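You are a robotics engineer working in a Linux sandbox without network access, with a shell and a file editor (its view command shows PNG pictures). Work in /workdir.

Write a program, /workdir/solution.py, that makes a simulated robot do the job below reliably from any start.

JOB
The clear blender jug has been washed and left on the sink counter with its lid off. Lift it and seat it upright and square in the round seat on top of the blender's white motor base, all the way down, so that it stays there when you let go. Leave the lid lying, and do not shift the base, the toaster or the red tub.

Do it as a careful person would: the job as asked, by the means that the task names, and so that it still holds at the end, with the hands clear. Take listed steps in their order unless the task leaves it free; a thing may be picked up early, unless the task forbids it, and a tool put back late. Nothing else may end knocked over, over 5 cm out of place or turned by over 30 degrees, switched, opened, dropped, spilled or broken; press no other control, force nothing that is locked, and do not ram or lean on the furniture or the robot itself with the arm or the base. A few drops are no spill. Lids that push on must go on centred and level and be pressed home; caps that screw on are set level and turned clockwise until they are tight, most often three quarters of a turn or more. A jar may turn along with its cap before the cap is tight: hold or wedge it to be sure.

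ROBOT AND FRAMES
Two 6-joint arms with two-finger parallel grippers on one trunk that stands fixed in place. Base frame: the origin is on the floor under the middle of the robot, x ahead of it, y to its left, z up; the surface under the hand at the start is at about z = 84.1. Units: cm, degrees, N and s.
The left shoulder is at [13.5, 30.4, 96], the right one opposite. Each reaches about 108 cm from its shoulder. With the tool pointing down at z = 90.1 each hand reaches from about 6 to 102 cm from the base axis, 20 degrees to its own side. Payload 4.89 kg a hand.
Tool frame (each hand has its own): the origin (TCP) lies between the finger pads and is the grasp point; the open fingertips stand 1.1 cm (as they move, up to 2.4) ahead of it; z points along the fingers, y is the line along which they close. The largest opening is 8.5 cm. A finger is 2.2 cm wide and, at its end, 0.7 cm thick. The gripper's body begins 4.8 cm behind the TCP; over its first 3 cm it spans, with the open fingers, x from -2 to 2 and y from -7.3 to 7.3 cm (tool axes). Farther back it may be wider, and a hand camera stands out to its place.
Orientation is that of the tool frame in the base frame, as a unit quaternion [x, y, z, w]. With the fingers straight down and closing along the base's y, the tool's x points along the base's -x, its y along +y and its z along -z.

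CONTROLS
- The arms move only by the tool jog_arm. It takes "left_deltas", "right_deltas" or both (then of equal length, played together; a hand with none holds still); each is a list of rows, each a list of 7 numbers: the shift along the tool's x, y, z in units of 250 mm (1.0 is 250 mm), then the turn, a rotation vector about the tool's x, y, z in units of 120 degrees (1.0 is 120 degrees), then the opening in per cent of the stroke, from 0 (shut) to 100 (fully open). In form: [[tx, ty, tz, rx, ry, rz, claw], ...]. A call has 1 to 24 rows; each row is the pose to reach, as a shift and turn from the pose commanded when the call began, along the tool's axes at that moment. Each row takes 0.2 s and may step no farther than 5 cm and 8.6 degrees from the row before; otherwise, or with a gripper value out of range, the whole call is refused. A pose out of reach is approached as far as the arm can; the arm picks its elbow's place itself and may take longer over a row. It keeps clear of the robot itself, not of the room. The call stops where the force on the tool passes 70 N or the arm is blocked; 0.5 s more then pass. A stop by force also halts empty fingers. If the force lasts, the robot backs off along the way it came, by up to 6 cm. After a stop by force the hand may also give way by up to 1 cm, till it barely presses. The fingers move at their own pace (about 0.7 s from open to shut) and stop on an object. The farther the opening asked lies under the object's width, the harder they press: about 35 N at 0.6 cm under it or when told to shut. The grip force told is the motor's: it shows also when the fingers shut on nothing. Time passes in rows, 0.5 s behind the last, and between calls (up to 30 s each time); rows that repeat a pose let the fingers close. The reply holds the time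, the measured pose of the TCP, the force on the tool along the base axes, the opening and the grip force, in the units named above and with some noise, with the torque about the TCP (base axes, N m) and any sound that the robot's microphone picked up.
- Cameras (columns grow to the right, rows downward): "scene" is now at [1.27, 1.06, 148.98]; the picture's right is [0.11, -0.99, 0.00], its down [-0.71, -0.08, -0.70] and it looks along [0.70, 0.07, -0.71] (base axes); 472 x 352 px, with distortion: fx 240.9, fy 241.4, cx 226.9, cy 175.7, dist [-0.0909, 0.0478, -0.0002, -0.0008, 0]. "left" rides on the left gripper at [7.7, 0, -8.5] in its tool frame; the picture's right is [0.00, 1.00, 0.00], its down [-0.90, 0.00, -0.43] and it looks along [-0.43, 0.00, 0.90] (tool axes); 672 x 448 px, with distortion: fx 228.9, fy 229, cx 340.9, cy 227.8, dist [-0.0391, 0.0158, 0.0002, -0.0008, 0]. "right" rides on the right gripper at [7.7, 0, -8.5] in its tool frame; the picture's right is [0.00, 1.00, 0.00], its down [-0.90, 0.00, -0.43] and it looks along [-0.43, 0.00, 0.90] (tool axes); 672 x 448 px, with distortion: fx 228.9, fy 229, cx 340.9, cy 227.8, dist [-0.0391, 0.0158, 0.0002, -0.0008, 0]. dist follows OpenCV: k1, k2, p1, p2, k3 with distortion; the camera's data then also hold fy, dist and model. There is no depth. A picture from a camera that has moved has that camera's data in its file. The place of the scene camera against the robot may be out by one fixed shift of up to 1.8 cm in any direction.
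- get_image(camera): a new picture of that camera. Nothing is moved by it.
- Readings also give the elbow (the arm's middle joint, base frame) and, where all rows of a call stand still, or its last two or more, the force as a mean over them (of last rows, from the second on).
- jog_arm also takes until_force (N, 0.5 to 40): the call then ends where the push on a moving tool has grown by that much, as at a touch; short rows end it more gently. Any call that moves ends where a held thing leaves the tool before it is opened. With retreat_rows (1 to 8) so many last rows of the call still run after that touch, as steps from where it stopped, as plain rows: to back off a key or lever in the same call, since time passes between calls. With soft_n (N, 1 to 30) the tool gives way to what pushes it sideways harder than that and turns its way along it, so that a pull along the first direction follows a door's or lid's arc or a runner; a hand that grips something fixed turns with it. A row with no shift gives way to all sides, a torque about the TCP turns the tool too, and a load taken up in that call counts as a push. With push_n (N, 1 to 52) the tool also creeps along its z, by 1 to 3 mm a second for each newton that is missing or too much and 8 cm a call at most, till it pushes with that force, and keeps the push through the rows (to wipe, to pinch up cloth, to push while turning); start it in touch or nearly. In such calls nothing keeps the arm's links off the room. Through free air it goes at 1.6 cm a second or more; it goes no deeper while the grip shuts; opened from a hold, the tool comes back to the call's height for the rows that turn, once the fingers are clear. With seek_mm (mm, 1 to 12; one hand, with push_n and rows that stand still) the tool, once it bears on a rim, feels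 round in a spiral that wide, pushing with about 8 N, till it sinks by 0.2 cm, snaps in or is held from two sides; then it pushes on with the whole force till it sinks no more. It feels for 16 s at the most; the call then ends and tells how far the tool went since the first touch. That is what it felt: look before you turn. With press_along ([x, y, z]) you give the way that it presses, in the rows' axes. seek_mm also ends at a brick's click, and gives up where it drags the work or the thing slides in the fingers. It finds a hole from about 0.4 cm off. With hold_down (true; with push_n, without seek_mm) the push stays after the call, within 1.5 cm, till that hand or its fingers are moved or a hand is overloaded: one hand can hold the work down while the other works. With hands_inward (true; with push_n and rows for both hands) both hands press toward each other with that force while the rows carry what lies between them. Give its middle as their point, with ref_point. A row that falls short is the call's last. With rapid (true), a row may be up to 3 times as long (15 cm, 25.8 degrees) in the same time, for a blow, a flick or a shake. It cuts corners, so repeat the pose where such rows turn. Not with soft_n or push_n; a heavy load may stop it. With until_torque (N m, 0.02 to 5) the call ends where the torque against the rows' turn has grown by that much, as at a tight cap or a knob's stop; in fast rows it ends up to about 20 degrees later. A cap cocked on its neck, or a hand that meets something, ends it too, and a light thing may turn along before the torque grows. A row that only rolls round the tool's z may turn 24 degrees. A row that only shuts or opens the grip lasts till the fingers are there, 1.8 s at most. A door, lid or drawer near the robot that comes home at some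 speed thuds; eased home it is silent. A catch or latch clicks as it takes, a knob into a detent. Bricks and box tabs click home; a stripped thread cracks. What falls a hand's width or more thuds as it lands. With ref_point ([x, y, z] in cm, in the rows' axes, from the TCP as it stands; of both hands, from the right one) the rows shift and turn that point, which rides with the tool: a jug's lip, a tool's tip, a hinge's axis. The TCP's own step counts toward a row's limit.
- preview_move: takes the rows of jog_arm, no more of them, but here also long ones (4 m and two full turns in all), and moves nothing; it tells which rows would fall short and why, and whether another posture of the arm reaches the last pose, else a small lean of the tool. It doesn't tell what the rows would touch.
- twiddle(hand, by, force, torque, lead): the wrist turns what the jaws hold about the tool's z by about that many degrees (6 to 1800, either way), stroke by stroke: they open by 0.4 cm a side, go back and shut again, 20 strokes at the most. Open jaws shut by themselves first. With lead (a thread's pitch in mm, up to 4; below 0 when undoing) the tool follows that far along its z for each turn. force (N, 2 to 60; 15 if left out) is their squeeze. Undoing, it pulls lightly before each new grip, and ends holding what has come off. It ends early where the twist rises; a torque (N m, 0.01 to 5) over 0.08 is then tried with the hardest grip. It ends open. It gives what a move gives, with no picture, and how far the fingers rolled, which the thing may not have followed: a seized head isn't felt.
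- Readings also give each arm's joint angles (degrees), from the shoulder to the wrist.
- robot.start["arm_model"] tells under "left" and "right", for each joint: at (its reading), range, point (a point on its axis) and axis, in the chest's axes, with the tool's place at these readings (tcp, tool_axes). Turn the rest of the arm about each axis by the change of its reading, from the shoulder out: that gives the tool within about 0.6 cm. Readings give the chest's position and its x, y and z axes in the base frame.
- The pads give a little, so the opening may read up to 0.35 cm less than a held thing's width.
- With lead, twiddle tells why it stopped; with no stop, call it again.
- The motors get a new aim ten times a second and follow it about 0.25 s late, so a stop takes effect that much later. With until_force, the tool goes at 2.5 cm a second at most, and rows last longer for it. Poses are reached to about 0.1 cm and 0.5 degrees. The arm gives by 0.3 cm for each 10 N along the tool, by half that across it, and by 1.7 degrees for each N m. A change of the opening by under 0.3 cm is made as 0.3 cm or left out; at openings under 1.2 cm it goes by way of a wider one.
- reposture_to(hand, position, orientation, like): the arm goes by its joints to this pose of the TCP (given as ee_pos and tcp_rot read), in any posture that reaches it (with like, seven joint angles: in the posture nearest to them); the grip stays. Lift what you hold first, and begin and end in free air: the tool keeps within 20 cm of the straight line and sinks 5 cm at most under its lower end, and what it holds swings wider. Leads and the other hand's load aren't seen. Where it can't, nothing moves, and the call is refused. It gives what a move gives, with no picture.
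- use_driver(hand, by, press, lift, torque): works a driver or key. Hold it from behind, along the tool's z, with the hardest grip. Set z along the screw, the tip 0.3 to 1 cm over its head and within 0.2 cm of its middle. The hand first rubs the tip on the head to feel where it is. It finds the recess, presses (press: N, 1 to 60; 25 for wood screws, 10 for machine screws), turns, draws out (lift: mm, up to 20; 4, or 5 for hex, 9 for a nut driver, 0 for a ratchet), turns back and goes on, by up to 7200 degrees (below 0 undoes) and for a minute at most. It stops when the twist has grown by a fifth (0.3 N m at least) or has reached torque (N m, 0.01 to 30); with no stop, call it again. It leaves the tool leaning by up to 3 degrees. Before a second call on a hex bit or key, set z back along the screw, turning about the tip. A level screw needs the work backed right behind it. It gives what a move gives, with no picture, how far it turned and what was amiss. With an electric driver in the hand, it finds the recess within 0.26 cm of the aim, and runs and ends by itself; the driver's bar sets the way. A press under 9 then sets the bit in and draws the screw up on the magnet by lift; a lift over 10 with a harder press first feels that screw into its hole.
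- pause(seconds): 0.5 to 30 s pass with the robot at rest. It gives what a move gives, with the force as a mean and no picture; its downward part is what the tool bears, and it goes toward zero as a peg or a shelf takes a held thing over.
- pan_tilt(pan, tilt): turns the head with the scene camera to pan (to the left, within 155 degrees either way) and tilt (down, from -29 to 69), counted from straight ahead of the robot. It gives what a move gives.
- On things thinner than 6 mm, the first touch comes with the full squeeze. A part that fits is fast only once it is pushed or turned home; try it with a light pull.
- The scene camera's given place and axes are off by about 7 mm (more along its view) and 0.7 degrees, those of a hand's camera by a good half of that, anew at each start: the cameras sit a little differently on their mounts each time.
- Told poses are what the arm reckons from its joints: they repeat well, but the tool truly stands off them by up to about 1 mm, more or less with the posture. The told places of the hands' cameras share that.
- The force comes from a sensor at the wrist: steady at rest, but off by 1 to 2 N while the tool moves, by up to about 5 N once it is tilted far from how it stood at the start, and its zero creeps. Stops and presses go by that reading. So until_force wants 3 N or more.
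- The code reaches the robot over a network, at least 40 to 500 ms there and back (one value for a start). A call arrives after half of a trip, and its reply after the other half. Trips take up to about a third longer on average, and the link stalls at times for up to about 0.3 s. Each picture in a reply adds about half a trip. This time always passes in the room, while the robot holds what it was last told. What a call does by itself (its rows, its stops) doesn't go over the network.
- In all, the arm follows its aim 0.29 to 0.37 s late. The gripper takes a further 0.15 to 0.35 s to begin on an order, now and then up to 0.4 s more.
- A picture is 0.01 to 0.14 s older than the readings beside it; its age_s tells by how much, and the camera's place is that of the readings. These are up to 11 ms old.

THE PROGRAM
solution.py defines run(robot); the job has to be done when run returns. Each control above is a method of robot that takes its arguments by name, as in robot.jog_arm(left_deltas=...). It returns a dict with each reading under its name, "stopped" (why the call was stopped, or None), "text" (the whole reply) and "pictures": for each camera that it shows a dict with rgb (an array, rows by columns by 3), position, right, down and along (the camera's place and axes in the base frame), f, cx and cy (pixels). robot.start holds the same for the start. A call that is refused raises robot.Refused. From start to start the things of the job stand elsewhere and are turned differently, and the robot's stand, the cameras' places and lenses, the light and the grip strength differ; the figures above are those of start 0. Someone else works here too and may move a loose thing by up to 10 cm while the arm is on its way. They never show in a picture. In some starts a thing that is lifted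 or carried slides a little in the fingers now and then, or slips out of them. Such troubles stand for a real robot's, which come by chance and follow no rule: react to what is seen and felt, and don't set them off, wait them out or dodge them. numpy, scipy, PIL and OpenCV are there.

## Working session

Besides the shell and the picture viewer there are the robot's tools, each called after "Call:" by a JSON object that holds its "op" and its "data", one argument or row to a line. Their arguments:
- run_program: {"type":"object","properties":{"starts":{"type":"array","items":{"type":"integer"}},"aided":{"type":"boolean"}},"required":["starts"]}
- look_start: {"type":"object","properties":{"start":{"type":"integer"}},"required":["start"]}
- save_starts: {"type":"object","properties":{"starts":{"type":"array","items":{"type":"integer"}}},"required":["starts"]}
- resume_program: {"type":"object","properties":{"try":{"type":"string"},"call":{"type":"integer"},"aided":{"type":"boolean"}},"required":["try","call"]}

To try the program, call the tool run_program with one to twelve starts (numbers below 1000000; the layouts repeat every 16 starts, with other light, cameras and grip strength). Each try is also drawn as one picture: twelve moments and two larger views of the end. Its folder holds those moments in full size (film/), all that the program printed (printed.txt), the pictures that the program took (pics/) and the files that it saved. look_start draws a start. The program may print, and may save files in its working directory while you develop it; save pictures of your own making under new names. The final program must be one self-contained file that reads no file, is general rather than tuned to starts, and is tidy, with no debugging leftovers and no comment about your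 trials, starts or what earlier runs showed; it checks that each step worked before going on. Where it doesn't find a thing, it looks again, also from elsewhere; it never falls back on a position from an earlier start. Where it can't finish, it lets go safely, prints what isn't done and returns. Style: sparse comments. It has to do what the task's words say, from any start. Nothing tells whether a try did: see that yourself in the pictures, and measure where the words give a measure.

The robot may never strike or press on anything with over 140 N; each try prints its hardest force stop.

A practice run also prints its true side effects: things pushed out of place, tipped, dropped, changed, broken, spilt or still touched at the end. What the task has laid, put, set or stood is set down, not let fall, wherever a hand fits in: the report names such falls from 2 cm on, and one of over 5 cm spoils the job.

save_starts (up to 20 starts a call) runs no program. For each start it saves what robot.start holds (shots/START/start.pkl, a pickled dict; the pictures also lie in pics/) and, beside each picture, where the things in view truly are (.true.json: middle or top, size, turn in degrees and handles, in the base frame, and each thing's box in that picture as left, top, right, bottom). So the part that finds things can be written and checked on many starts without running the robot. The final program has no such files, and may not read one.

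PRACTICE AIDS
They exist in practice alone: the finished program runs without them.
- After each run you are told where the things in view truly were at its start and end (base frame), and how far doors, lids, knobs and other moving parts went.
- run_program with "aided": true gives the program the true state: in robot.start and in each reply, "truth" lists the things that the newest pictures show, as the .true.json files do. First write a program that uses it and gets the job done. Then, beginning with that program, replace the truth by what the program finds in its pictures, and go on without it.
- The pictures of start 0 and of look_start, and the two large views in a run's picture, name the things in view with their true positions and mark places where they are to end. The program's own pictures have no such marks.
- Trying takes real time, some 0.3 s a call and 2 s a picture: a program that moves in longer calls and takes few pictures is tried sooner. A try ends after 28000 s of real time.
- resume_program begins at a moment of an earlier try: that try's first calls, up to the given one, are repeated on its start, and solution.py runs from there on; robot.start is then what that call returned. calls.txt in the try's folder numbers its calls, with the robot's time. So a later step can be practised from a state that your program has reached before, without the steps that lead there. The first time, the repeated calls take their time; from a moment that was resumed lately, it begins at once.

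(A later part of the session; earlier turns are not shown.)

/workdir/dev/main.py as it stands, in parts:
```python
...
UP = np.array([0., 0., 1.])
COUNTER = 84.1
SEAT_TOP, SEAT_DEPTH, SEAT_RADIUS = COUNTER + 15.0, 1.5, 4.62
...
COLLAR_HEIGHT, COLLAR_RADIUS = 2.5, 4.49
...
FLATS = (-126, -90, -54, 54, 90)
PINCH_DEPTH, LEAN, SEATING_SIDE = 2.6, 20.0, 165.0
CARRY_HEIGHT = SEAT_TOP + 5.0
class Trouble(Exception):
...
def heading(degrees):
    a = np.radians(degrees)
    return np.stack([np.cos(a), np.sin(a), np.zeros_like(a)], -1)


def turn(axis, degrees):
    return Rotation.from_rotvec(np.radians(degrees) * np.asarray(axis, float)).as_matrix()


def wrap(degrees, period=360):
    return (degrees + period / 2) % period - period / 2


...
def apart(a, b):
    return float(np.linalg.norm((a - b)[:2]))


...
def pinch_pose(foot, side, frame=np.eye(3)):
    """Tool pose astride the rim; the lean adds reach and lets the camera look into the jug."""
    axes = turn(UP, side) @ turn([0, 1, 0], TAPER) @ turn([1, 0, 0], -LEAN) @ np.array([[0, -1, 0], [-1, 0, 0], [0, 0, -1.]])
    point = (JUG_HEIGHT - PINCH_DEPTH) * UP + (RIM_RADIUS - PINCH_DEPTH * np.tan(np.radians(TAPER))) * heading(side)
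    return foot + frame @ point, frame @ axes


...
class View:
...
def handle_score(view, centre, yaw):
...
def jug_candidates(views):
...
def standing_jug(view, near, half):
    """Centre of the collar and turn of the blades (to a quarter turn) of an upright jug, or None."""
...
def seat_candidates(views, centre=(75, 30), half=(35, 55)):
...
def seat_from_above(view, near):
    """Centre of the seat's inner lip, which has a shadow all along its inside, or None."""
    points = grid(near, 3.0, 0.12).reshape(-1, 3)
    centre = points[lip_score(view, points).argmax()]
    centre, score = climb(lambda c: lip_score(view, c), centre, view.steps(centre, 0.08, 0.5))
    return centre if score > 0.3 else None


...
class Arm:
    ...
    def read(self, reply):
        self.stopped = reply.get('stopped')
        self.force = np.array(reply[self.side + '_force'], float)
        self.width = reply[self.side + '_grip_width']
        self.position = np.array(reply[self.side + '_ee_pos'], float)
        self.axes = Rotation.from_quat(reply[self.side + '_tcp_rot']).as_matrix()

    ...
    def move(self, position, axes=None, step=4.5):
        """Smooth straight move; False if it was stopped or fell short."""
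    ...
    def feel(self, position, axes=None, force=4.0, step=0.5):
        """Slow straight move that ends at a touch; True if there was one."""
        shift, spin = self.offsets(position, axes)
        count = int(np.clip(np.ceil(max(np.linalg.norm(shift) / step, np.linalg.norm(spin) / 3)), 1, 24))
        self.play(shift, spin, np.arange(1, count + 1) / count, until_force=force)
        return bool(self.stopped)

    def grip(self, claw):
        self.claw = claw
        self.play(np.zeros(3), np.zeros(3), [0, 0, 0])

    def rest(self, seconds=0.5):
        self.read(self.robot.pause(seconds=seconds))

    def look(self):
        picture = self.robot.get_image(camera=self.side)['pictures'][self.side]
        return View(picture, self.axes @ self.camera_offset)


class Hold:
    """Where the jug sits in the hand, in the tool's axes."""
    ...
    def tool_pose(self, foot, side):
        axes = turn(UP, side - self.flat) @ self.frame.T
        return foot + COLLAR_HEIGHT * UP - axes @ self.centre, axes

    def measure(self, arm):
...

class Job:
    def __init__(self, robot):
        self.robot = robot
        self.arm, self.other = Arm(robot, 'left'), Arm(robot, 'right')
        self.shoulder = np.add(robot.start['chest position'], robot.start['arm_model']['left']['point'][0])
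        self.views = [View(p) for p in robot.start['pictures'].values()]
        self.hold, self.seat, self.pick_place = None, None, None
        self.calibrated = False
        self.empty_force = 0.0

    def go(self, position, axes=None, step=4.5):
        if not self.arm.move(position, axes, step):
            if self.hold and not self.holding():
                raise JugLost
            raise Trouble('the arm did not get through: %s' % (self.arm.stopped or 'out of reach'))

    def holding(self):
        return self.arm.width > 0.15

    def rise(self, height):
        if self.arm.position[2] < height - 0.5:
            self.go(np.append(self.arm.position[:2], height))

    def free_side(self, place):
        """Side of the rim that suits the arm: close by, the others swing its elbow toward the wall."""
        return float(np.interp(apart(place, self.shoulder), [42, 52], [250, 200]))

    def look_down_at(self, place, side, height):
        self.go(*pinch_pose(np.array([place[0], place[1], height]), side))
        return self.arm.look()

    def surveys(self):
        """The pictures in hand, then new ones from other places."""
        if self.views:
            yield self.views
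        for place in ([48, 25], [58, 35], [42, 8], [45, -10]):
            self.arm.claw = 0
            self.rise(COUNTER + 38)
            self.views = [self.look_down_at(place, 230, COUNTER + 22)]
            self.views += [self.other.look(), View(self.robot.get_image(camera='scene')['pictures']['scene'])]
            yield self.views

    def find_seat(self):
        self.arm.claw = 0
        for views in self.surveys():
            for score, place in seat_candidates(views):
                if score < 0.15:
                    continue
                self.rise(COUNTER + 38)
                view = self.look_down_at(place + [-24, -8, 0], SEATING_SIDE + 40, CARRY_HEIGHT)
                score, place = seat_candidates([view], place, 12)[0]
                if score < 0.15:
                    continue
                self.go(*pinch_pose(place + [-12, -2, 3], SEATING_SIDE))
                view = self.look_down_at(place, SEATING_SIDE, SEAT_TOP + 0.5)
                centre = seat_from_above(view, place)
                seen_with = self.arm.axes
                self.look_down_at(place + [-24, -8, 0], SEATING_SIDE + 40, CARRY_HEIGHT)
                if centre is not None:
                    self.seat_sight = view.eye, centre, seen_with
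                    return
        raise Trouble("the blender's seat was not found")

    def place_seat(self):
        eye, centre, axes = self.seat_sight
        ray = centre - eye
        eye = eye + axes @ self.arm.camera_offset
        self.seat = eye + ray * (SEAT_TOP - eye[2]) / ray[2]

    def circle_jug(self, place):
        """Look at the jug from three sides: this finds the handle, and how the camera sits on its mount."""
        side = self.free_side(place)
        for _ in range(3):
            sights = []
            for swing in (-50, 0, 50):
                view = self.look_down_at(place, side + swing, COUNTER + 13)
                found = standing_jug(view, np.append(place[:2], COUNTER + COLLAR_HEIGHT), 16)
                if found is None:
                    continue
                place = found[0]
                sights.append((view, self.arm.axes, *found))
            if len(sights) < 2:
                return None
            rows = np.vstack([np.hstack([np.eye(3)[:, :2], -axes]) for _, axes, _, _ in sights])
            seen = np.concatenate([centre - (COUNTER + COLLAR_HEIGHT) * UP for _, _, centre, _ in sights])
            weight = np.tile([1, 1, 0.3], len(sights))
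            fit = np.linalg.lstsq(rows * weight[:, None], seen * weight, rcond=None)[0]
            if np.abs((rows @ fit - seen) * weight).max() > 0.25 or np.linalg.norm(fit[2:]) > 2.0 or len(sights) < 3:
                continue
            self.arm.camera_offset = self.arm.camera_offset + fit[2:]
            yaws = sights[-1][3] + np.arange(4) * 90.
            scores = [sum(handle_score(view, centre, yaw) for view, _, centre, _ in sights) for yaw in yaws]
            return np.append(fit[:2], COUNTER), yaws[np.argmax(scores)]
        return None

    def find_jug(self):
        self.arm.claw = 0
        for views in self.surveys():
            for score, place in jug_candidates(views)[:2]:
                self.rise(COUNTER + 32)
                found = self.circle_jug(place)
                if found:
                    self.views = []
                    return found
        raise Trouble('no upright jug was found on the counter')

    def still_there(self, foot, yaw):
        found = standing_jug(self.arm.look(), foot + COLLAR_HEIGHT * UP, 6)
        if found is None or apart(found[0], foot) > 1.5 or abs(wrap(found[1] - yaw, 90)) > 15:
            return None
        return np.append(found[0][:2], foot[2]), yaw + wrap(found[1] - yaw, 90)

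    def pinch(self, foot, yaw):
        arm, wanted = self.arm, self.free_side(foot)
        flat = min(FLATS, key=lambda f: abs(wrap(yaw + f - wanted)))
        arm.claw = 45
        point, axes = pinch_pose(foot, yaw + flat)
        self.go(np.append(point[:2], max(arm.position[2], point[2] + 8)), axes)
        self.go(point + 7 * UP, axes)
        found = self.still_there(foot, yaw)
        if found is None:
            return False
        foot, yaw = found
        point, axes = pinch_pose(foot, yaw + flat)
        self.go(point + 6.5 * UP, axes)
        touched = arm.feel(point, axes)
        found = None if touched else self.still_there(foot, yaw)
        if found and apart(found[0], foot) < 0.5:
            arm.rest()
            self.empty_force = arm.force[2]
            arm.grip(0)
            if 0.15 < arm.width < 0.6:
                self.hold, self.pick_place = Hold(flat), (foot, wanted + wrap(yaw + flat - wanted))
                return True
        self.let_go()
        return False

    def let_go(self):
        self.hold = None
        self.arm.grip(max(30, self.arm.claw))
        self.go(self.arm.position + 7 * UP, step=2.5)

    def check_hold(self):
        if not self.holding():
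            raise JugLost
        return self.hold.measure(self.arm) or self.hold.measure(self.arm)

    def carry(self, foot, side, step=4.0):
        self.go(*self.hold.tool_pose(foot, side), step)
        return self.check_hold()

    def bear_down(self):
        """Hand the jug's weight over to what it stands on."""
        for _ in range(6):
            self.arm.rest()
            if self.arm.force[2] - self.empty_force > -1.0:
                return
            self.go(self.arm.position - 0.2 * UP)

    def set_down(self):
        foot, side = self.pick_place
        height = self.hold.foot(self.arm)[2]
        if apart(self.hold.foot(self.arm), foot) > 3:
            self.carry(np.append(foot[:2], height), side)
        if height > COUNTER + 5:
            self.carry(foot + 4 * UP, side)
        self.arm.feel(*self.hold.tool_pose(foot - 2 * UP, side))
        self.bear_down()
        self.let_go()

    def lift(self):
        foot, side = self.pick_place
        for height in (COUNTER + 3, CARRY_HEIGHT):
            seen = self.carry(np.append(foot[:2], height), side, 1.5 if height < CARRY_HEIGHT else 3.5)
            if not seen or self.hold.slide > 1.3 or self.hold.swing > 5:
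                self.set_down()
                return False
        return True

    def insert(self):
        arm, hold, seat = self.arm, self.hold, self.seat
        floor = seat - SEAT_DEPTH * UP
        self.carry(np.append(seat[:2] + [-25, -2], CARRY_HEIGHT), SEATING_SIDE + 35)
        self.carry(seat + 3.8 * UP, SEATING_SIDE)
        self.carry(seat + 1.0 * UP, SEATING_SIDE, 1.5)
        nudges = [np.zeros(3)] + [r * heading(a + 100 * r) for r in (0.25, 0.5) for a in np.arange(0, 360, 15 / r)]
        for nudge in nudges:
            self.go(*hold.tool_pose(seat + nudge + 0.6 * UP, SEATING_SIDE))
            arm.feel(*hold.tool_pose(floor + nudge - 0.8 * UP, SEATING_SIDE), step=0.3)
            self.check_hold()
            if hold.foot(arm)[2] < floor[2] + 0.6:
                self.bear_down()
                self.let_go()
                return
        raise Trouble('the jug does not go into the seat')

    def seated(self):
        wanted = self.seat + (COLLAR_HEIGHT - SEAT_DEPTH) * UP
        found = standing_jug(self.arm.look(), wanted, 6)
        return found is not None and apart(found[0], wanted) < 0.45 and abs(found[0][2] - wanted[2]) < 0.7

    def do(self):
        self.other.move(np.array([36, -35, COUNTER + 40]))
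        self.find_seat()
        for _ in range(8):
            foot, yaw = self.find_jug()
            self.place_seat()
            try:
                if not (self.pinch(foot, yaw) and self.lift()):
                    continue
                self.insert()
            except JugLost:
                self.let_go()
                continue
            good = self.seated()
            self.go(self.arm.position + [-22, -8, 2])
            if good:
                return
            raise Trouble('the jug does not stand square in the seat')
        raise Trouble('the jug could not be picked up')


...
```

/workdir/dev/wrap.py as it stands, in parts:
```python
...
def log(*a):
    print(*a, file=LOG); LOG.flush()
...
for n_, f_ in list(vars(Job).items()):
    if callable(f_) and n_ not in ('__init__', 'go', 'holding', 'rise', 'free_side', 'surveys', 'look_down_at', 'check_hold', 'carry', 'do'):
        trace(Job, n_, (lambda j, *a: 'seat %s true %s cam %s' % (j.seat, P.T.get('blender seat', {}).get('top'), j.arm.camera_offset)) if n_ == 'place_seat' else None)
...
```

View /workdir/dev/m.png

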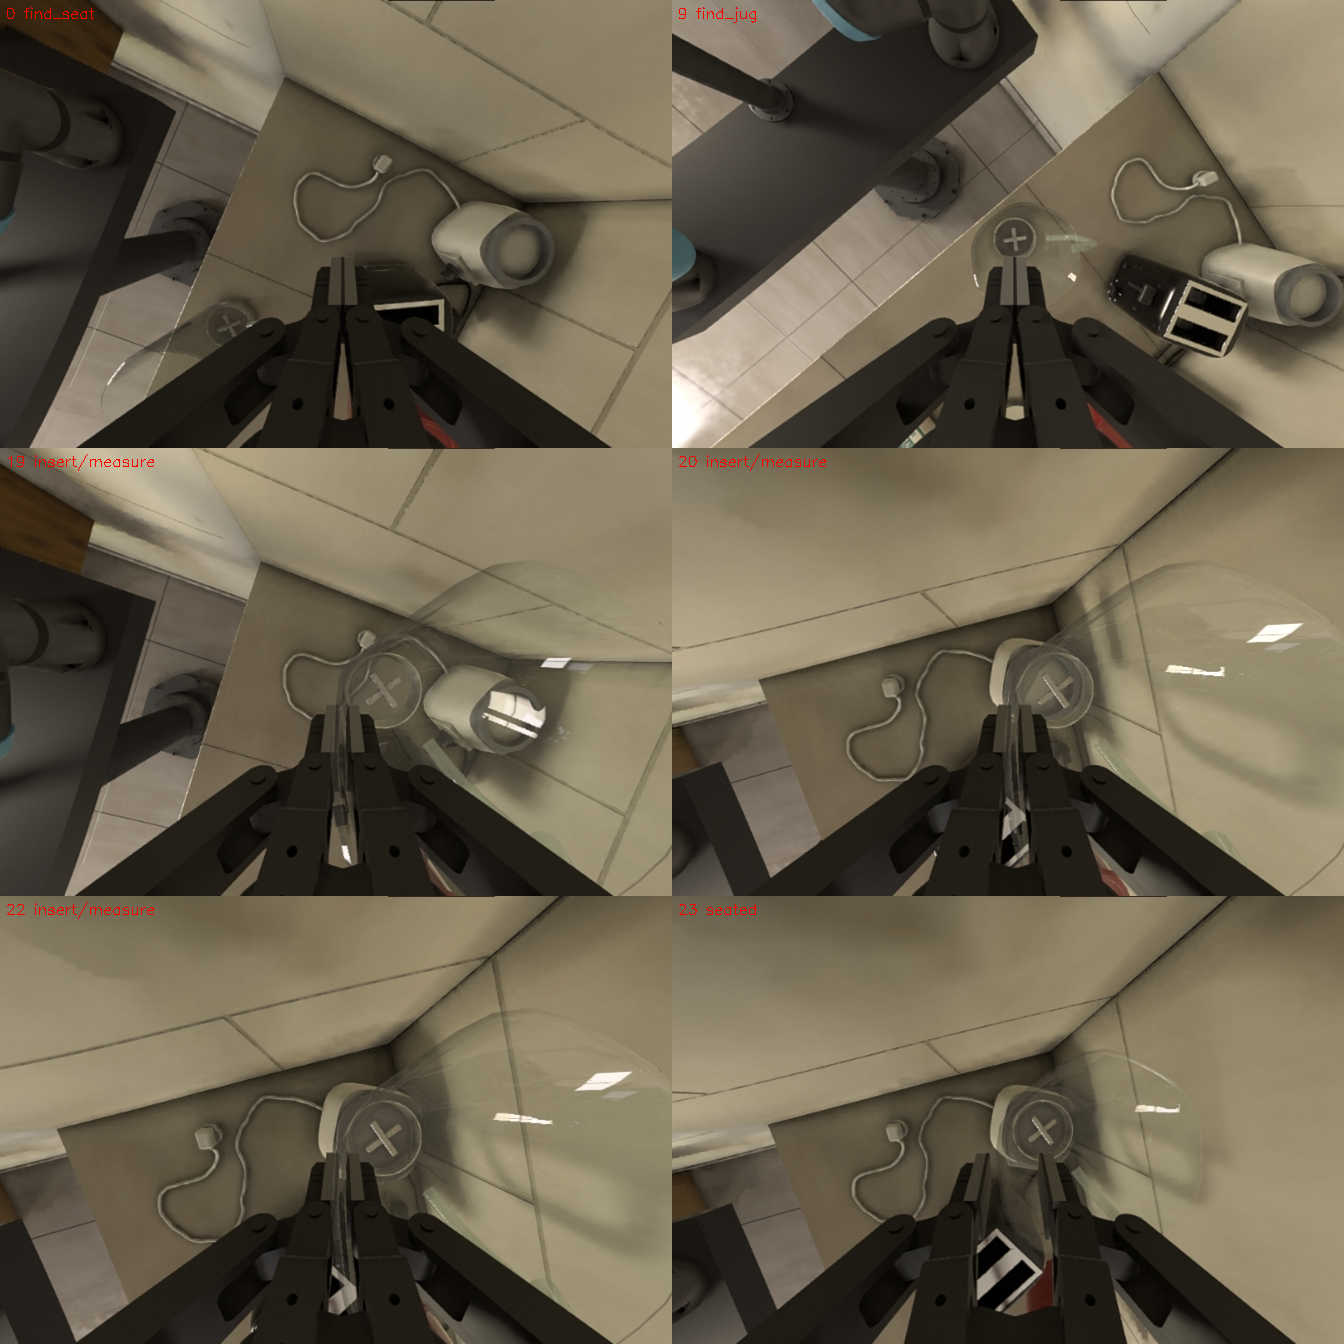

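```bash
cd /workdir; cp dev/main.py dev/main_v1.py; python - <<'E'
s=open('dev/main.py').read()
a=s.index('class Job:')
s=s[:a]+'''class Job:
    def __init__(self, robot):
        self.robot = robot
        self.arm, self.other = Arm(robot, 'left'), Arm(robot, 'right')
        self.shoulder = np.add(robot.start['chest position'], robot.start['arm_model']['left']['point'][0])
        self.views = [View(p) for p in robot.start['pictures'].values()]
        self.hold = self.seat = self.seat_sight = self.pick_place = None
        self.empty_force = 0.0

    def go(self, position, axes=None, step=4.5):
        arrived = self.arm.move(position, axes, step)
        if self.hold and not self.holding():
            raise JugLost
        if not arrived:
            raise Trouble('the arm did not get through: %s' % (self.arm.stopped or 'out of reach'))

    def holding(self):
        return self.arm.width > 0.15

    def rise(self, height):
        if self.arm.position[2] < height - 0.5:
            self.go(np.append(self.arm.position[:2], height))

    def free_side(self, place):
        """Side of the rim that suits the arm: close by, the others swing its elbow toward the wall."""
        return float(np.interp(apart(place, self.shoulder), [42, 52], [250, 200]))

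    def look_down_at(self, place, side, height):
        self.go(*pinch_pose(np.array([place[0], place[1], height]), side))
        return self.arm.look()

    def lookouts(self, places):
        """All views so far, with new ones from each place in turn."""
        for x, y, side, slant in places:
            self.arm.claw = 0
            self.rise(COUNTER + 33)
            self.go(np.array([x, y, COUNTER + 41]), turn(heading(side + 90.), slant) @ pinch_pose(np.zeros(3), side)[1])
            self.views += [self.arm.look(), View(self.robot.get_image(camera='scene')['pictures']['scene'])]
            yield self.views

    def find_seat(self):
        for views in self.lookouts([(42, 38, 215, 20), (50, 28, 215, 30), (45, 5, 200, 25)]):
            for score, place in seat_candidates(views)[:2]:
                if score < 0.8:
                    continue
                front = place + [-24, -8, 0]
                view = self.look_down_at(front, SEATING_SIDE + 40, CARRY_HEIGHT)
                self.views.append(view)
                score, place = seat_candidates([view], place, 12)[0]
                if score < 0.25:
                    continue
                self.go(*pinch_pose(place + [-12, -2, 3], SEATING_SIDE))
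                view = self.look_down_at(place, SEATING_SIDE, SEAT_TOP + 0.5)
                centre, seen_with = seat_from_above(view, place), self.arm.axes
                self.go(*pinch_pose(np.append(front[:2], CARRY_HEIGHT), SEATING_SIDE + 40))
                if centre is not None:
                    self.seat_sight = view.eye, centre, seen_with
                    self.place_seat()
                    return
        raise Trouble("the blender's seat was not found")

    def place_seat(self):
        eye, centre, axes = self.seat_sight
        ray = centre - eye
        eye = eye + axes @ self.arm.camera_offset
        self.seat = eye + ray * (SEAT_TOP - eye[2]) / ray[2]

    def circle_jug(self, place):
        """Look at the jug from three sides: this finds the handle, and how the camera sits on its mount."""
        for _ in range(4):
            sights, side = [], self.free_side(place)
            for swing in (-50, 0, 50):
                view = self.look_down_at(place, side + swing, COUNTER + 13)
                found = standing_jug(view, np.append(place[:2], COUNTER + COLLAR_HEIGHT), 16)
                if found:
                    place = found[0]
                    sights.append((view, self.arm.axes, *found))
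                elif swing == 0 and not sights:
                    return None
            if len(sights) < 3:
                continue
            rows = np.vstack([np.hstack([np.eye(3)[:, :2], -axes]) for _, axes, _, _ in sights])
            seen = np.concatenate([centre - (COUNTER + COLLAR_HEIGHT) * UP for _, _, centre, _ in sights])
            weight = np.tile([1, 1, 0.3], len(sights))
            fit = np.linalg.lstsq(rows * weight[:, None], seen * weight, rcond=None)[0]
            if np.abs((rows @ fit - seen) * weight).max() > 0.25 or np.linalg.norm(fit[2:]) > 2.0:
                continue
            self.arm.camera_offset = self.arm.camera_offset + fit[2:]
            self.place_seat()
            yaws = sights[-1][3] + np.arange(4) * 90.
            scores = [sum(handle_score(view, centre, yaw) for view, _, centre, _ in sights) for yaw in yaws]
            return np.append(fit[:2], COUNTER), yaws[np.argmax(scores)]
        return None

    def find_jug(self):
        for views in self.lookouts([(46, 12, 230, 10), (42, 30, 230, 10), (55, 0, 250, 0), (42, -12, 250, 0)]):
            for score, place in jug_candidates(views):
                if score < 0.5 or apart(place, self.shoulder) > 70 or (place - self.seat)[:2].max() > 3:
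                    continue
                found = self.circle_jug(place)
                self.views = []
                if found:
                    return found
                break
        raise Trouble('no upright jug was found on the counter')

    def still_there(self, foot, yaw):
        found = standing_jug(self.arm.look(), foot + COLLAR_HEIGHT * UP, 6)
        if found is None or apart(found[0], foot) > 1.5 or abs(wrap(found[1] - yaw, 90)) > 15:
            return None
        return np.append(found[0][:2], foot[2]), yaw + wrap(found[1] - yaw, 90)

    def pinch(self, foot, yaw):
        arm, wanted = self.arm, self.free_side(foot)
        flat = min(FLATS, key=lambda f: abs(wrap(yaw + f - wanted)))
        arm.claw = 45
        point, axes = pinch_pose(foot, yaw + flat)
        self.go(np.append(point[:2], max(arm.position[2], point[2] + 8)), axes)
        self.go(point + 7.5 * UP, axes)
        found = self.still_there(foot, yaw)
        if found is None:
            return False
        foot, yaw = found
        point, axes = pinch_pose(foot, yaw + flat)
        self.go(point + 7 * UP, axes)
        touched = arm.feel(point, axes)
        found = None if touched else self.still_there(foot, yaw)
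        if found and apart(found[0], foot) < 0.5:
            arm.rest()
            self.empty_force = arm.force[2]
            arm.grip(0)
            if 0.15 < arm.width < 0.6:
                self.hold, self.pick_place = Hold(flat), (foot, wanted + wrap(yaw + flat - wanted))
                return True
        self.let_go()
        return False

    def let_go(self):
        self.hold = None
        self.arm.grip(max(30, self.arm.claw))
        self.go(self.arm.position + 7.5 * UP, step=2.5)

    def check_hold(self):
        if not self.holding():
            raise JugLost
        return self.hold.measure(self.arm) or self.hold.measure(self.arm)

    def carry(self, foot, side, step=4.0):
        self.go(*self.hold.tool_pose(foot, side), step)
        return self.check_hold()

    def bear_down(self):
        """Hand the jug's weight over to what it stands on."""
        for _ in range(6):
            self.arm.rest()
            if self.arm.force[2] - self.empty_force > -1.0:
                return
            self.go(self.arm.position - 0.2 * UP)

    def set_down(self):
        foot, side = self.pick_place
        height = self.hold.foot(self.arm)[2]
        if apart(self.hold.foot(self.arm), foot) > 3:
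            self.carry(np.append(foot[:2], height), side)
        if height > COUNTER + 5:
            self.carry(foot + 4 * UP, side)
        self.arm.feel(*self.hold.tool_pose(foot - 2 * UP, side))
        self.bear_down()
        self.let_go()

    def lift(self):
        foot, side = self.pick_place
        for height in (COUNTER + 3, CARRY_HEIGHT):
            seen = self.carry(np.append(foot[:2], height), side, 1.5 if height < CARRY_HEIGHT else 3.5)
            if not seen or self.hold.slide > 2.0 or self.hold.swing > 5:
                self.set_down()
                return False
        return True

    def insert(self):
        arm, hold, seat = self.arm, self.hold, self.seat
        floor = seat - SEAT_DEPTH * UP
        self.carry(np.append(seat[:2] + [-25, -2], CARRY_HEIGHT), SEATING_SIDE + 35)
        self.carry(seat + 3.8 * UP, SEATING_SIDE)
        self.carry(seat + 1.0 * UP, SEATING_SIDE, 1.5)
        nudges = [np.zeros(3)] + [r * heading(a + 100 * r) for r in (0.25, 0.5) for a in np.arange(0, 360, 15 / r)]
        for nudge in nudges:
            self.go(*hold.tool_pose(seat + nudge + 0.6 * UP, SEATING_SIDE))
            arm.feel(*hold.tool_pose(floor + nudge - 0.8 * UP, SEATING_SIDE), step=0.3)
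            self.check_hold()
            if hold.foot(arm)[2] < floor[2] + 0.6:
                self.bear_down()
                self.let_go()
                return
        raise Trouble('the jug does not go into the seat')

    def seated(self):
        wanted = self.seat + (COLLAR_HEIGHT - SEAT_DEPTH) * UP
        found = standing_jug(self.arm.look(), wanted, 6)
        return found is not None and apart(found[0], wanted) < 0.45 and abs(found[0][2] - wanted[2]) < 0.7

    def do(self):
        self.other.move(np.array([36, -35, COUNTER + 40]))
        self.find_seat()
        for _ in range(8):
            foot, yaw = self.find_jug()
            try:
                if not (self.pinch(foot, yaw) and self.lift()):
                    continue
                self.insert()
            except JugLost:
                self.hold = None
                continue
            good = self.seated()
            self.go(self.arm.position + [-22, -8, 2])
            if good:
                return
            raise Trouble('the jug does not stand square in the seat')
        raise Trouble('the jug could not be picked up')


def run(robot):
    job = Job(robot)
    try:
        job.do()
        print('The jug is seated on the base.')
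    except (Trouble, robot.Refused) as trouble:
        print('Not done:', trouble)
'''
s=s.replace('PINCH_DEPTH, LEAN, SEATING_SIDE = 2.6,','PINCH_DEPTH, LEAN, SEATING_SIDE = 3.1,')
open('dev/main.py','w').write(s)
E
sed -i "s/'surveys'/'lookouts'/" dev/wrap.py
python - <<'E'
import sys; sys.path.insert(0,'/workdir/dev')
from main import *
np.set_printoptions(precision=2,suppress=True)
A=turn(heading(215+90.), 20) @ pinch_pose(np.zeros(3), 215)[1]
print(A, pinch_pose(np.zeros(3), 215)[1][:,2], 'cam dir', A@[-0.43,0,0.9])
E
cat dev/main.py dev/wrap.py > solution.py
cat > dev/summ.py <<'E'
import sys,re,glob
for pat in sys.argv[1:]:
  for r in sorted(glob.glob(f'/workdir/runs/{pat}_start*'),key=lambda x:int(x.split('start')[1])):
    L=open(r+'/log.txt').read().split('\n'); out=[]
    for l in L:
        m=re.match(r'measure .* -> (\w+) slide (\S+) swing (\S+) foot \[\s*(\S+)\s+(\S+)\s+([\d.]+)',l)
        if m: out.append(('' if m[1]=='True' else 'BAD')+f'{float(m[2]):.1f}/{float(m[3]):.0f}@{float(m[6])-84.1:.0f}')
        if 'left the tool' in l: out.append('LOST(%s)'%re.search(r'row (\d+)',l)[1])
        if l.startswith('pinch'): out.append('P+' if 'True' in l else 'P-')
        if l.startswith('circle_jug'): out.append('C-' if '-> None' in l else 'C')
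        if l.startswith('set_down'): out.append('SETDOWN')
        if l.startswith('seated'): out.append('OK' if 'True' in l else 'NOTSEATED')
        if 'raised Trouble' in l: out.append(l[:80])
        if 'Traceback' in l: out.append('CRASH')
    j=[l for l in L if ' jug [' in l]
    print(r.split('/')[-1],' '.join(out),'|',j[-1].split('jug ')[-1] if j else '')
E
```

```text
[[-0.66  0.74  0.12]
 [ 0.69  0.52  0.5 ]
 [ 0.31  0.42 -0.85]] [-0.13  0.32 -0.94] cam dir [ 0.39  0.16 -0.9 ]
```

Call:
{"op": "run_program", "data": {
  "starts": [1,4,5,6,7,8,9,10,11,12,13,14],
  "aided": true
}}

```text
start 1: the program ran to its end; ended at 73 s after 49 calls; force stops 0; side effects: none; picture: runs/009_start1/film.png
truly, at the start (base frame, cm): blender jug middle [47.0, 28.7, 94.9], turned -109.0 degrees; blender seat top [90.9, 61.5, 97.6], turned -25.0 degrees
truly, at the end (base frame, cm): blender jug middle [89.1, 60.3, 108.4], turned -140.0 degrees; blender seat top [90.9, 61.5, 97.6], turned -25.0 degrees; toaster lever middle [75.0, 40.7, 96.0], slid to -0.0 (shut 0.0, open 6.8); toaster middle [77.6, 42.1, 92.6], turned -62.0 degrees; blender plug middle [65.4, 67.3, 86.7], turned -9.0 degrees; blender cord middle [65.0, 59.7, 84.7]; toaster cancel button middle [68.5, 40.6, 87.5], slid to -0.0 (shut 0.0, open 0.2); blender dial middle [87.1, 53.4, 89.6], turned to 0.0 degrees (shut 0.0, open 120.0); toaster browning dial middle [71.0, 35.2, 87.5], turned to 100.0 degrees (shut 0.0, open 250.0)
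truly, parts that move: toaster lever slides from 0 (shut) to 68 (open) mm: -0 at the start, -0 to -0 on the way, -0 at the end; toaster cancel button slides from 0 (shut) to 2 (open) mm: -0 at the start, -0 to -0 on the way, -0 at the end; toaster browning dial turns from 0 (shut) to 250 (open) degrees: 100 at the start, 100 to 100 on the way, 100 at the end; blender dial turns from 0 (shut) to 120 (open) degrees: 0 at the start, 0 to 0 on the way, 0 at the end
The jug is seated on the base.

start 4: the program ran to its end; ended at 88 s after 47 calls; force stops 0; side effects: none; picture: runs/009_start4/film.png
truly, at the start (base frame, cm): blender jug middle [33.8, 11.2, 94.9], turned 108.0 degrees; blender seat top [70.9, 46.5, 97.6], turned -25.0 degrees; toaster lever middle [55.0, 25.7, 96.0], slid to -0.0 (shut 0.0, open 6.8); blender plug middle [45.4, 52.3, 86.7], turned -9.0 degrees; red tub lid middle [67.4, 7.0, 100.8], turned 0.0 degrees; toaster middle [57.6, 27.1, 92.6], turned -62.0 degrees; blender cord middle [45.0, 44.7, 84.7]; toaster cancel button middle [48.5, 25.6, 87.5], slid to -0.0 (shut 0.0, open 0.2); toaster browning dial middle [51.0, 20.2, 87.5], turned to 100.0 degrees (shut 0.0, open 250.0); blender dial middle [67.1, 38.4, 89.6], turned to 0.0 degrees (shut 0.0, open 120.0)
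truly, at the end (base frame, cm): blender jug middle [71.3, 48.6, 108.4], turned 75.0 degrees; blender seat top [70.9, 46.5, 97.6], turned -25.0 degrees; toaster lever middle [55.0, 25.7, 96.0], slid to -0.0 (shut 0.0, open 6.8); tissue pack middle [41.5, -36.0, 87.9], turned -8.0 degrees; toaster middle [57.6, 27.1, 92.6], turned -62.0 degrees; blender plug middle [45.4, 52.3, 86.7], turned -9.0 degrees; blender cord middle [45.0, 44.7, 84.7]; toaster cancel button middle [48.5, 25.6, 87.5], slid to -0.0 (shut 0.0, open 0.2); blender dial middle [67.1, 38.4, 89.6], turned to 0.0 degrees (shut 0.0, open 120.0); toaster browning dial middle [51.0, 20.2, 87.5], turned to 100.0 degrees (shut 0.0, open 250.0)
truly, parts that move: toaster lever slides from 0 (shut) to 68 (open) mm: -0 at the start, -0 to -0 on the way, -0 at the end; toaster cancel button slides from 0 (shut) to 2 (open) mm: -0 at the start, -0 to -0 on the way, -0 at the end; toaster browning dial turns from 0 (shut) to 250 (open) degrees: 100 at the start, 100 to 100 on the way, 100 at the end; blender dial turns from 0 (shut) to 120 (open) degrees: 0 at the start, 0 to 0 on the way, 0 at the end
The jug is seated on the base.

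start 5: the program ran to its end; ended at 70 s after 47 calls; force stops 0; side effects: none; picture: runs/009_start5/film.png
truly, at the start (base frame, cm): blender jug middle [52.9, 29.9, 94.9], turned 90.0 degrees; blender seat top [90.9, 56.5, 97.6], turned -25.0 degrees
truly, at the end (base frame, cm): blender jug middle [91.4, 58.7, 108.4], turned 76.0 degrees; blender seat top [90.9, 56.5, 97.6], turned -25.0 degrees; toaster lever middle [75.0, 35.7, 96.0], slid to -0.0 (shut 0.0, open 6.8); toaster middle [77.6, 37.1, 92.6], turned -62.0 degrees; blender plug middle [65.4, 62.3, 86.7], turned -9.0 degrees; toaster cancel button middle [68.5, 35.6, 87.5], slid to -0.0 (shut 0.0, open 0.2); blender cord middle [65.0, 54.7, 84.7]; blender dial middle [87.1, 48.4, 89.6], turned to 0.0 degrees (shut 0.0, open 120.0); toaster browning dial middle [71.0, 30.2, 87.5], turned to 100.0 degrees (shut 0.0, open 250.0)
truly, parts that move: toaster lever slides from 0 (shut) to 68 (open) mm: -0 at the start, -0 to -0 on the way, -0 at the end; blender dial turns from 0 (shut) to 120 (open) degrees: 0 at the start, 0 to 0 on the way, 0 at the end; toaster browning dial turns from 0 (shut) to 250 (open) degrees: 100 at the start, 100 to 100 on the way, 100 at the end; toaster cancel button slides from 0 (shut) to 2 (open) mm: -0 at the start, -0 to -0 on the way, -0 at the end
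The jug is seated on the base.

start 6: the program ran to its end; ended at 74 s after 49 calls; force stops 0; side effects: none; picture: runs/009_start6/film.png
truly, at the start (base frame, cm): blender jug middle [50.7, 19.0, 94.9], turned -69.0 degrees; blender seat top [90.9, 56.5, 97.6], turned -25.0 degrees
truly, at the end (base frame, cm): blender jug middle [90.3, 54.5, 108.4], turned -105.0 degrees; blender seat top [90.9, 56.5, 97.6], turned -25.0 degrees; toaster lever middle [75.0, 35.7, 96.0], slid to -0.0 (shut 0.0, open 6.8); toaster middle [77.6, 37.1, 92.6], turned -62.0 degrees; blender plug middle [65.4, 62.3, 86.7], turned -9.0 degrees; toaster cancel button middle [68.5, 35.6, 87.5], slid to -0.0 (shut 0.0, open 0.2); blender cord middle [65.0, 54.7, 84.7]; blender dial middle [87.1, 48.4, 89.6], turned to 0.0 degrees (shut 0.0, open 120.0); toaster browning dial middle [71.0, 30.2, 87.5], turned to 100.0 degrees (shut 0.0, open 250.0)
truly, parts that move: toaster lever slides from 0 (shut) to 68 (open) mm: -0 at the start, -0 to -0 on the way, -0 at the end; toaster browning dial turns from 0 (shut) to 250 (open) degrees: 100 at the start, 100 to 100 on the way, 100 at the end; blender dial turns from 0 (shut) to 120 (open) degrees: 0 at the start, 0 to 0 on the way, 0 at the end; toaster cancel button slides from 0 (shut) to 2 (open) mm: -0 at the start, -0 to -0 on the way, -0 at the end
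The jug is seated on the base.

start 7: the program ran to its end; ended at 91 s after 49 calls; force stops 0; side effects: none; picture: runs/009_start7/film.png
truly, at the start (base frame, cm): blender jug middle [48.2, 26.9, 94.9], turned -16.0 degrees; blender seat top [85.9, 56.5, 97.6], turned -25.0 degrees; blender plug middle [60.4, 62.3, 86.7], turned -9.0 degrees; blender cord middle [60.0, 54.7, 84.7]; toaster lever middle [70.0, 35.7, 96.0], slid to -0.0 (shut 0.0, open 6.8); toaster cancel button middle [63.5, 35.6, 87.5], slid to -0.0 (shut 0.0, open 0.2)
truly, at the end (base frame, cm): blender jug middle [85.3, 54.6, 108.4], turned -105.0 degrees; blender seat top [85.9, 56.5, 97.6], turned -25.0 degrees; toaster lever middle [70.0, 35.7, 96.0], slid to -0.0 (shut 0.0, open 6.8); toaster middle [72.6, 37.1, 92.6], turned -62.0 degrees; blender plug middle [60.4, 62.3, 86.7], turned -9.0 degrees; blender cord middle [60.0, 54.7, 84.7]; toaster cancel button middle [63.5, 35.6, 87.5], slid to -0.0 (shut 0.0, open 0.2); blender dial middle [82.1, 48.4, 89.6], turned to 0.0 degrees (shut 0.0, open 120.0); tissue pack middle [56.5, -26.0, 87.9], turned -8.0 degrees; toaster browning dial middle [66.0, 30.2, 87.5], turned to 100.0 degrees (shut 0.0, open 250.0)
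truly, parts that move: toaster lever slides from 0 (shut) to 68 (open) mm: -0 at the start, -0 to -0 on the way, -0 at the end; toaster cancel button slides from 0 (shut) to 2 (open) mm: -0 at the start, -0 to -0 on the way, -0 at the end; toaster browning dial turns from 0 (shut) to 250 (open) degrees: 100 at the start, 100 to 100 on the way, 100 at the end; blender dial turns from 0 (shut) to 120 (open) degrees: 0 at the start, 0 to 0 on the way, 0 at the end
The jug is seated on the base.

start 8: the program ran to its end; ended at 101 s after 71 calls; force stops 0; side effects: none; picture: runs/009_start8/film.png
truly, at the start (base frame, cm): blender jug middle [47.9, 32.4, 94.9], turned -152.0 degrees; blender seat top [85.9, 61.5, 97.6], turned -25.0 degrees
truly, at the end (base frame, cm): blender jug middle [85.0, 63.6, 108.4], turned 112.0 degrees; blender seat top [85.9, 61.5, 97.6], turned -25.0 degrees; toaster lever middle [70.0, 40.7, 96.0], slid to -0.0 (shut 0.0, open 6.8); toaster middle [72.6, 42.1, 92.6], turned -62.0 degrees; blender plug middle [60.4, 67.3, 86.7], turned -9.0 degrees; blender cord middle [60.0, 59.7, 84.7]; toaster cancel button middle [63.5, 40.6, 87.5], slid to -0.0 (shut 0.0, open 0.2); blender dial middle [82.1, 53.4, 89.6], turned to 0.0 degrees (shut 0.0, open 120.0); tissue pack middle [56.5, -21.0, 87.9], turned -8.0 degrees; toaster browning dial middle [66.0, 35.2, 87.5], turned to 100.0 degrees (shut 0.0, open 250.0)
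truly, parts that move: toaster lever slides from 0 (shut) to 68 (open) mm: -0 at the start, -0 to -0 on the way, -0 at the end; toaster cancel button slides from 0 (shut) to 2 (open) mm: -0 at the start, -0 to -0 on the way, -0 at the end; toaster browning dial turns from 0 (shut) to 250 (open) degrees: 100 at the start, 100 to 100 on the way, 100 at the end; blender dial turns from 0 (shut) to 120 (open) degrees: 0 at the start, 0 to 0 on the way, 0 at the end
The jug is seated on the base.

start 9: the program ran to its end; ended at 120 s after 73 calls; force stops 0; side effects: none; picture: runs/009_start9/film.png
truly, at the start (base frame, cm): blender jug middle [50.8, 27.3, 94.9], turned -157.0 degrees; blender seat top [90.9, 56.5, 97.6], turned -25.0 degrees; blender plug middle [65.4, 62.3, 86.7], turned -9.0 degrees; blender cord middle [65.0, 54.7, 84.7]; toaster lever middle [75.0, 35.7, 96.0], slid to -0.0 (shut 0.0, open 6.8)
truly, at the end (base frame, cm): blender jug middle [90.1, 58.6, 108.4], turned 111.0 degrees; blender seat top [90.9, 56.5, 97.6], turned -25.0 degrees; toaster lever middle [75.0, 35.7, 96.0], slid to -0.0 (shut 0.0, open 6.8); toaster middle [77.6, 37.1, 92.6], turned -62.0 degrees; blender plug middle [65.4, 62.3, 86.7], turned -9.0 degrees; toaster cancel button middle [68.5, 35.6, 87.5], slid to -0.0 (shut 0.0, open 0.2); blender cord middle [65.0, 54.7, 84.7]; blender dial middle [87.1, 48.4, 89.6], turned to 0.0 degrees (shut 0.0, open 120.0); toaster browning dial middle [71.0, 30.2, 87.5], turned to 100.0 degrees (shut 0.0, open 250.0)
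truly, parts that move: toaster lever slides from 0 (shut) to 68 (open) mm: -0 at the start, -0 to -0 on the way, -0 at the end; toaster browning dial turns from 0 (shut) to 250 (open) degrees: 100 at the start, 100 to 100 on the way, 100 at the end; blender dial turns from 0 (shut) to 120 (open) degrees: 0 at the start, 0 to 0 on the way, 0 at the end; toaster cancel button slides from 0 (shut) to 2 (open) mm: -0 at the start, -0 to -0 on the way, -0 at the end
The jug is seated on the base.

start 10: the program ran to its end; ended at 73 s after 47 calls; force stops 0; side effects: none; picture: runs/009_start10/film.png
truly, at the start (base frame, cm): blender jug middle [29.3, 10.7, 94.9], turned 27.0 degrees; blender seat top [70.9, 46.5, 97.6], turned -25.0 degrees; red tub lid middle [67.4, 7.0, 100.8], turned 0.0 degrees; toaster lever middle [55.0, 25.7, 96.0], slid to -0.0 (shut 0.0, open 6.8); toaster browning dial middle [51.0, 20.2, 87.5], turned to 100.0 degrees (shut 0.0, open 250.0); blender plug middle [45.4, 52.3, 86.7], turned -9.0 degrees; toaster middle [57.6, 27.1, 92.6], turned -62.0 degrees; blender cord middle [45.0, 44.7, 84.7]; red tub middle [67.4, 7.0, 92.4], turned 0.0 degrees; toaster cancel button middle [48.5, 25.6, 87.5], slid to -0.0 (shut 0.0, open 0.2); blender dial middle [67.1, 38.4, 89.6], turned to 0.0 degrees (shut 0.0, open 120.0)
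truly, at the end (base frame, cm): blender jug middle [71.5, 44.7, 108.4], turned -68.0 degrees; blender seat top [70.9, 46.5, 97.6], turned -25.0 degrees; toaster lever middle [55.0, 25.7, 96.0], slid to -0.0 (shut 0.0, open 6.8); tissue pack middle [41.5, -36.0, 87.9], turned -8.0 degrees; toaster middle [57.6, 27.1, 92.6], turned -62.0 degrees; blender plug middle [45.4, 52.3, 86.7], turned -9.0 degrees; blender cord middle [45.0, 44.7, 84.7]; toaster cancel button middle [48.5, 25.6, 87.5], slid to -0.0 (shut 0.0, open 0.2); blender dial middle [67.1, 38.4, 89.6], turned to 0.0 degrees (shut 0.0, open 120.0); toaster browning dial middle [51.0, 20.2, 87.5], turned to 100.0 degrees (shut 0.0, open 250.0)
truly, parts that move: toaster lever slides from 0 (shut) to 68 (open) mm: -0 at the start, -0 to -0 on the way, -0 at the end; toaster browning dial turns from 0 (shut) to 250 (open) degrees: 100 at the start, 100 to 100 on the way, 100 at the end; toaster cancel button slides from 0 (shut) to 2 (open) mm: -0 at the start, -0 to -0 on the way, -0 at the end; blender dial turns from 0 (shut) to 120 (open) degrees: 0 at the start, 0 to 0 on the way, 0 at the end
The jug is seated on the base.

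start 11: the program ran to its end; ended at 111 s after 60 calls; force stops 0; side effects: none; picture: runs/009_start11/film.png
truly, at the start (base frame, cm): blender jug middle [58.2, 23.8, 94.9], turned -89.0 degrees; blender seat top [90.9, 56.5, 97.6], turned -25.0 degrees; blender plug middle [65.4, 62.3, 86.7], turned -9.0 degrees; blender cord middle [65.0, 54.7, 84.7]; toaster lever middle [75.0, 35.7, 96.0], slid to -0.0 (shut 0.0, open 6.8); toaster cancel button middle [68.5, 35.6, 87.5], slid to -0.0 (shut 0.0, open 0.2)
truly, at the end (base frame, cm): blender jug middle [89.1, 55.2, 108.4], turned -141.0 degrees; blender seat top [90.9, 56.5, 97.6], turned -25.0 degrees; toaster lever middle [75.0, 35.7, 96.0], slid to -0.0 (shut 0.0, open 6.8); toaster middle [77.6, 37.1, 92.6], turned -62.0 degrees; blender plug middle [65.4, 62.3, 86.7], turned -9.0 degrees; toaster cancel button middle [68.5, 35.6, 87.5], slid to -0.0 (shut 0.0, open 0.2); blender cord middle [65.0, 54.7, 84.7]; blender dial middle [87.1, 48.4, 89.6], turned to 0.0 degrees (shut 0.0, open 120.0); toaster browning dial middle [71.0, 30.2, 87.5], turned to 100.0 degrees (shut 0.0, open 250.0)
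truly, parts that move: toaster lever slides from 0 (shut) to 68 (open) mm: -0 at the start, -0 to -0 on the way, -0 at the end; toaster cancel button slides from 0 (shut) to 2 (open) mm: -0 at the start, -0 to -0 on the way, -0 at the end; blender dial turns from 0 (shut) to 120 (open) degrees: 0 at the start, 0 to 0 on the way, 0 at the end; toaster browning dial turns from 0 (shut) to 250 (open) degrees: 100 at the start, 100 to 100 on the way, 100 at the end
The jug is seated on the base.

start 12: the program ran to its end; ended at 68 s after 47 calls; force stops 0; side effects: none; picture: runs/009_start12/film.png
truly, at the start (base frame, cm): blender jug middle [31.4, 13.6, 94.9], turned 37.0 degrees; blender seat top [70.9, 46.5, 97.6], turned -25.0 degrees; red tub lid middle [67.4, 7.0, 100.8], turned 0.0 degrees; toaster lever middle [55.0, 25.7, 96.0], slid to -0.0 (shut 0.0, open 6.8); toaster browning dial middle [51.0, 20.2, 87.5], turned to 100.0 degrees (shut 0.0, open 250.0); toaster cancel button middle [48.5, 25.6, 87.5], slid to -0.0 (shut 0.0, open 0.2); red tub middle [67.4, 7.0, 92.4], turned 0.0 degrees; toaster middle [57.6, 27.1, 92.6], turned -62.0 degrees
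truly, at the end (base frame, cm): blender jug middle [71.5, 44.7, 108.4], turned -69.0 degrees; blender seat top [70.9, 46.5, 97.6], turned -25.0 degrees; toaster lever middle [55.0, 25.7, 96.0], slid to -0.0 (shut 0.0, open 6.8); tissue pack middle [41.5, -36.0, 87.9], turned -8.0 degrees; toaster middle [57.6, 27.1, 92.6], turned -62.0 degrees; blender plug middle [45.4, 52.3, 86.7], turned -9.0 degrees; toaster cancel button middle [48.5, 25.6, 87.5], slid to -0.0 (shut 0.0, open 0.2); blender cord middle [45.0, 44.7, 84.7]
truly, parts that move: toaster lever slides from 0 (shut) to 68 (open) mm: -0 at the start, -0 to -0 on the way, -0 at the end; toaster browning dial turns from 0 (shut) to 250 (open) degrees: 100 at the start, 100 to 100 on the way, 100 at the end; toaster cancel button slides from 0 (shut) to 2 (open) mm: -0 at the start, -0 to -0 on the way, -0 at the end; blender dial turns from 0 (shut) to 120 (open) degrees: 0 at the start, 0 to 0 on the way, 0 at the end
The jug is seated on the base.

start 13: the program ran to its end; ended at 72 s after 47 calls; force stops 0; side effects: none; picture: runs/009_start13/film.png
truly, at the start (base frame, cm): blender jug middle [47.2, 27.4, 94.9], turned 114.0 degrees; blender seat top [90.9, 56.5, 97.6], turned -25.0 degrees
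truly, at the end (base frame, cm): blender jug middle [91.3, 58.6, 108.4], turned 74.0 degrees; blender seat top [90.9, 56.5, 97.6], turned -25.0 degrees; toaster lever middle [75.0, 35.7, 96.0], slid to -0.0 (shut 0.0, open 6.8); toaster middle [77.6, 37.1, 92.6], turned -62.0 degrees; blender plug middle [65.4, 62.3, 86.7], turned -9.0 degrees; toaster cancel button middle [68.5, 35.6, 87.5], slid to -0.0 (shut 0.0, open 0.2); blender cord middle [65.0, 54.7, 84.7]; blender dial middle [87.1, 48.4, 89.6], turned to 0.0 degrees (shut 0.0, open 120.0); toaster browning dial middle [71.0, 30.2, 87.5], turned to 100.0 degrees (shut 0.0, open 250.0)
truly, parts that move: toaster lever slides from 0 (shut) to 68 (open) mm: -0 at the start, -0 to -0 on the way, -0 at the end; toaster browning dial turns from 0 (shut) to 250 (open) degrees: 100 at the start, 100 to 100 on the way, 100 at the end; blender dial turns from 0 (shut) to 120 (open) degrees: 0 at the start, 0 to 0 on the way, 0 at the end; toaster cancel button slides from 0 (shut) to 2 (open) mm: -0 at the start, -0 to -0 on the way, -0 at the end
The jug is seated on the base.

start 14: the program ran to its end; ended at 100 s after 60 calls; force stops 0; side effects: none; picture: runs/009_start14/film.png
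truly, at the start (base frame, cm): blender jug middle [52.2, 24.6, 94.9], turned 40.0 degrees; blender seat top [90.9, 56.5, 97.6], turned -25.0 degrees; blender plug middle [65.4, 62.3, 86.7], turned -9.0 degrees
truly, at the end (base frame, cm): blender jug middle [91.5, 58.9, 108.4], turned 75.0 degrees; blender seat top [90.9, 56.5, 97.6], turned -25.0 degrees; toaster lever middle [75.0, 35.7, 96.0], slid to -0.0 (shut 0.0, open 6.8); toaster middle [77.6, 37.1, 92.6], turned -62.0 degrees; blender plug middle [65.4, 62.3, 86.7], turned -9.0 degrees; blender cord middle [65.0, 54.7, 84.7]; toaster cancel button middle [68.5, 35.6, 87.5], slid to -0.0 (shut 0.0, open 0.2); blender dial middle [87.1, 48.4, 89.6], turned to 0.0 degrees (shut 0.0, open 120.0); toaster browning dial middle [71.0, 30.2, 87.5], turned to 100.0 degrees (shut 0.0, open 250.0)
truly, parts that move: toaster lever slides from 0 (shut) to 68 (open) mm: -0 at the start, -0 to -0 on the way, -0 at the end; toaster cancel button slides from 0 (shut) to 2 (open) mm: -0 at the start, -0 to -0 on the way, -0 at the end; toaster browning dial turns from 0 (shut) to 250 (open) degrees: 100 at the start, 100 to 100 on the way, 100 at the end; blender dial turns from 0 (shut) to 120 (open) degrees: 0 at the start, 0 to 0 on the way, 0 at the end
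The jug is seated on the base.
```

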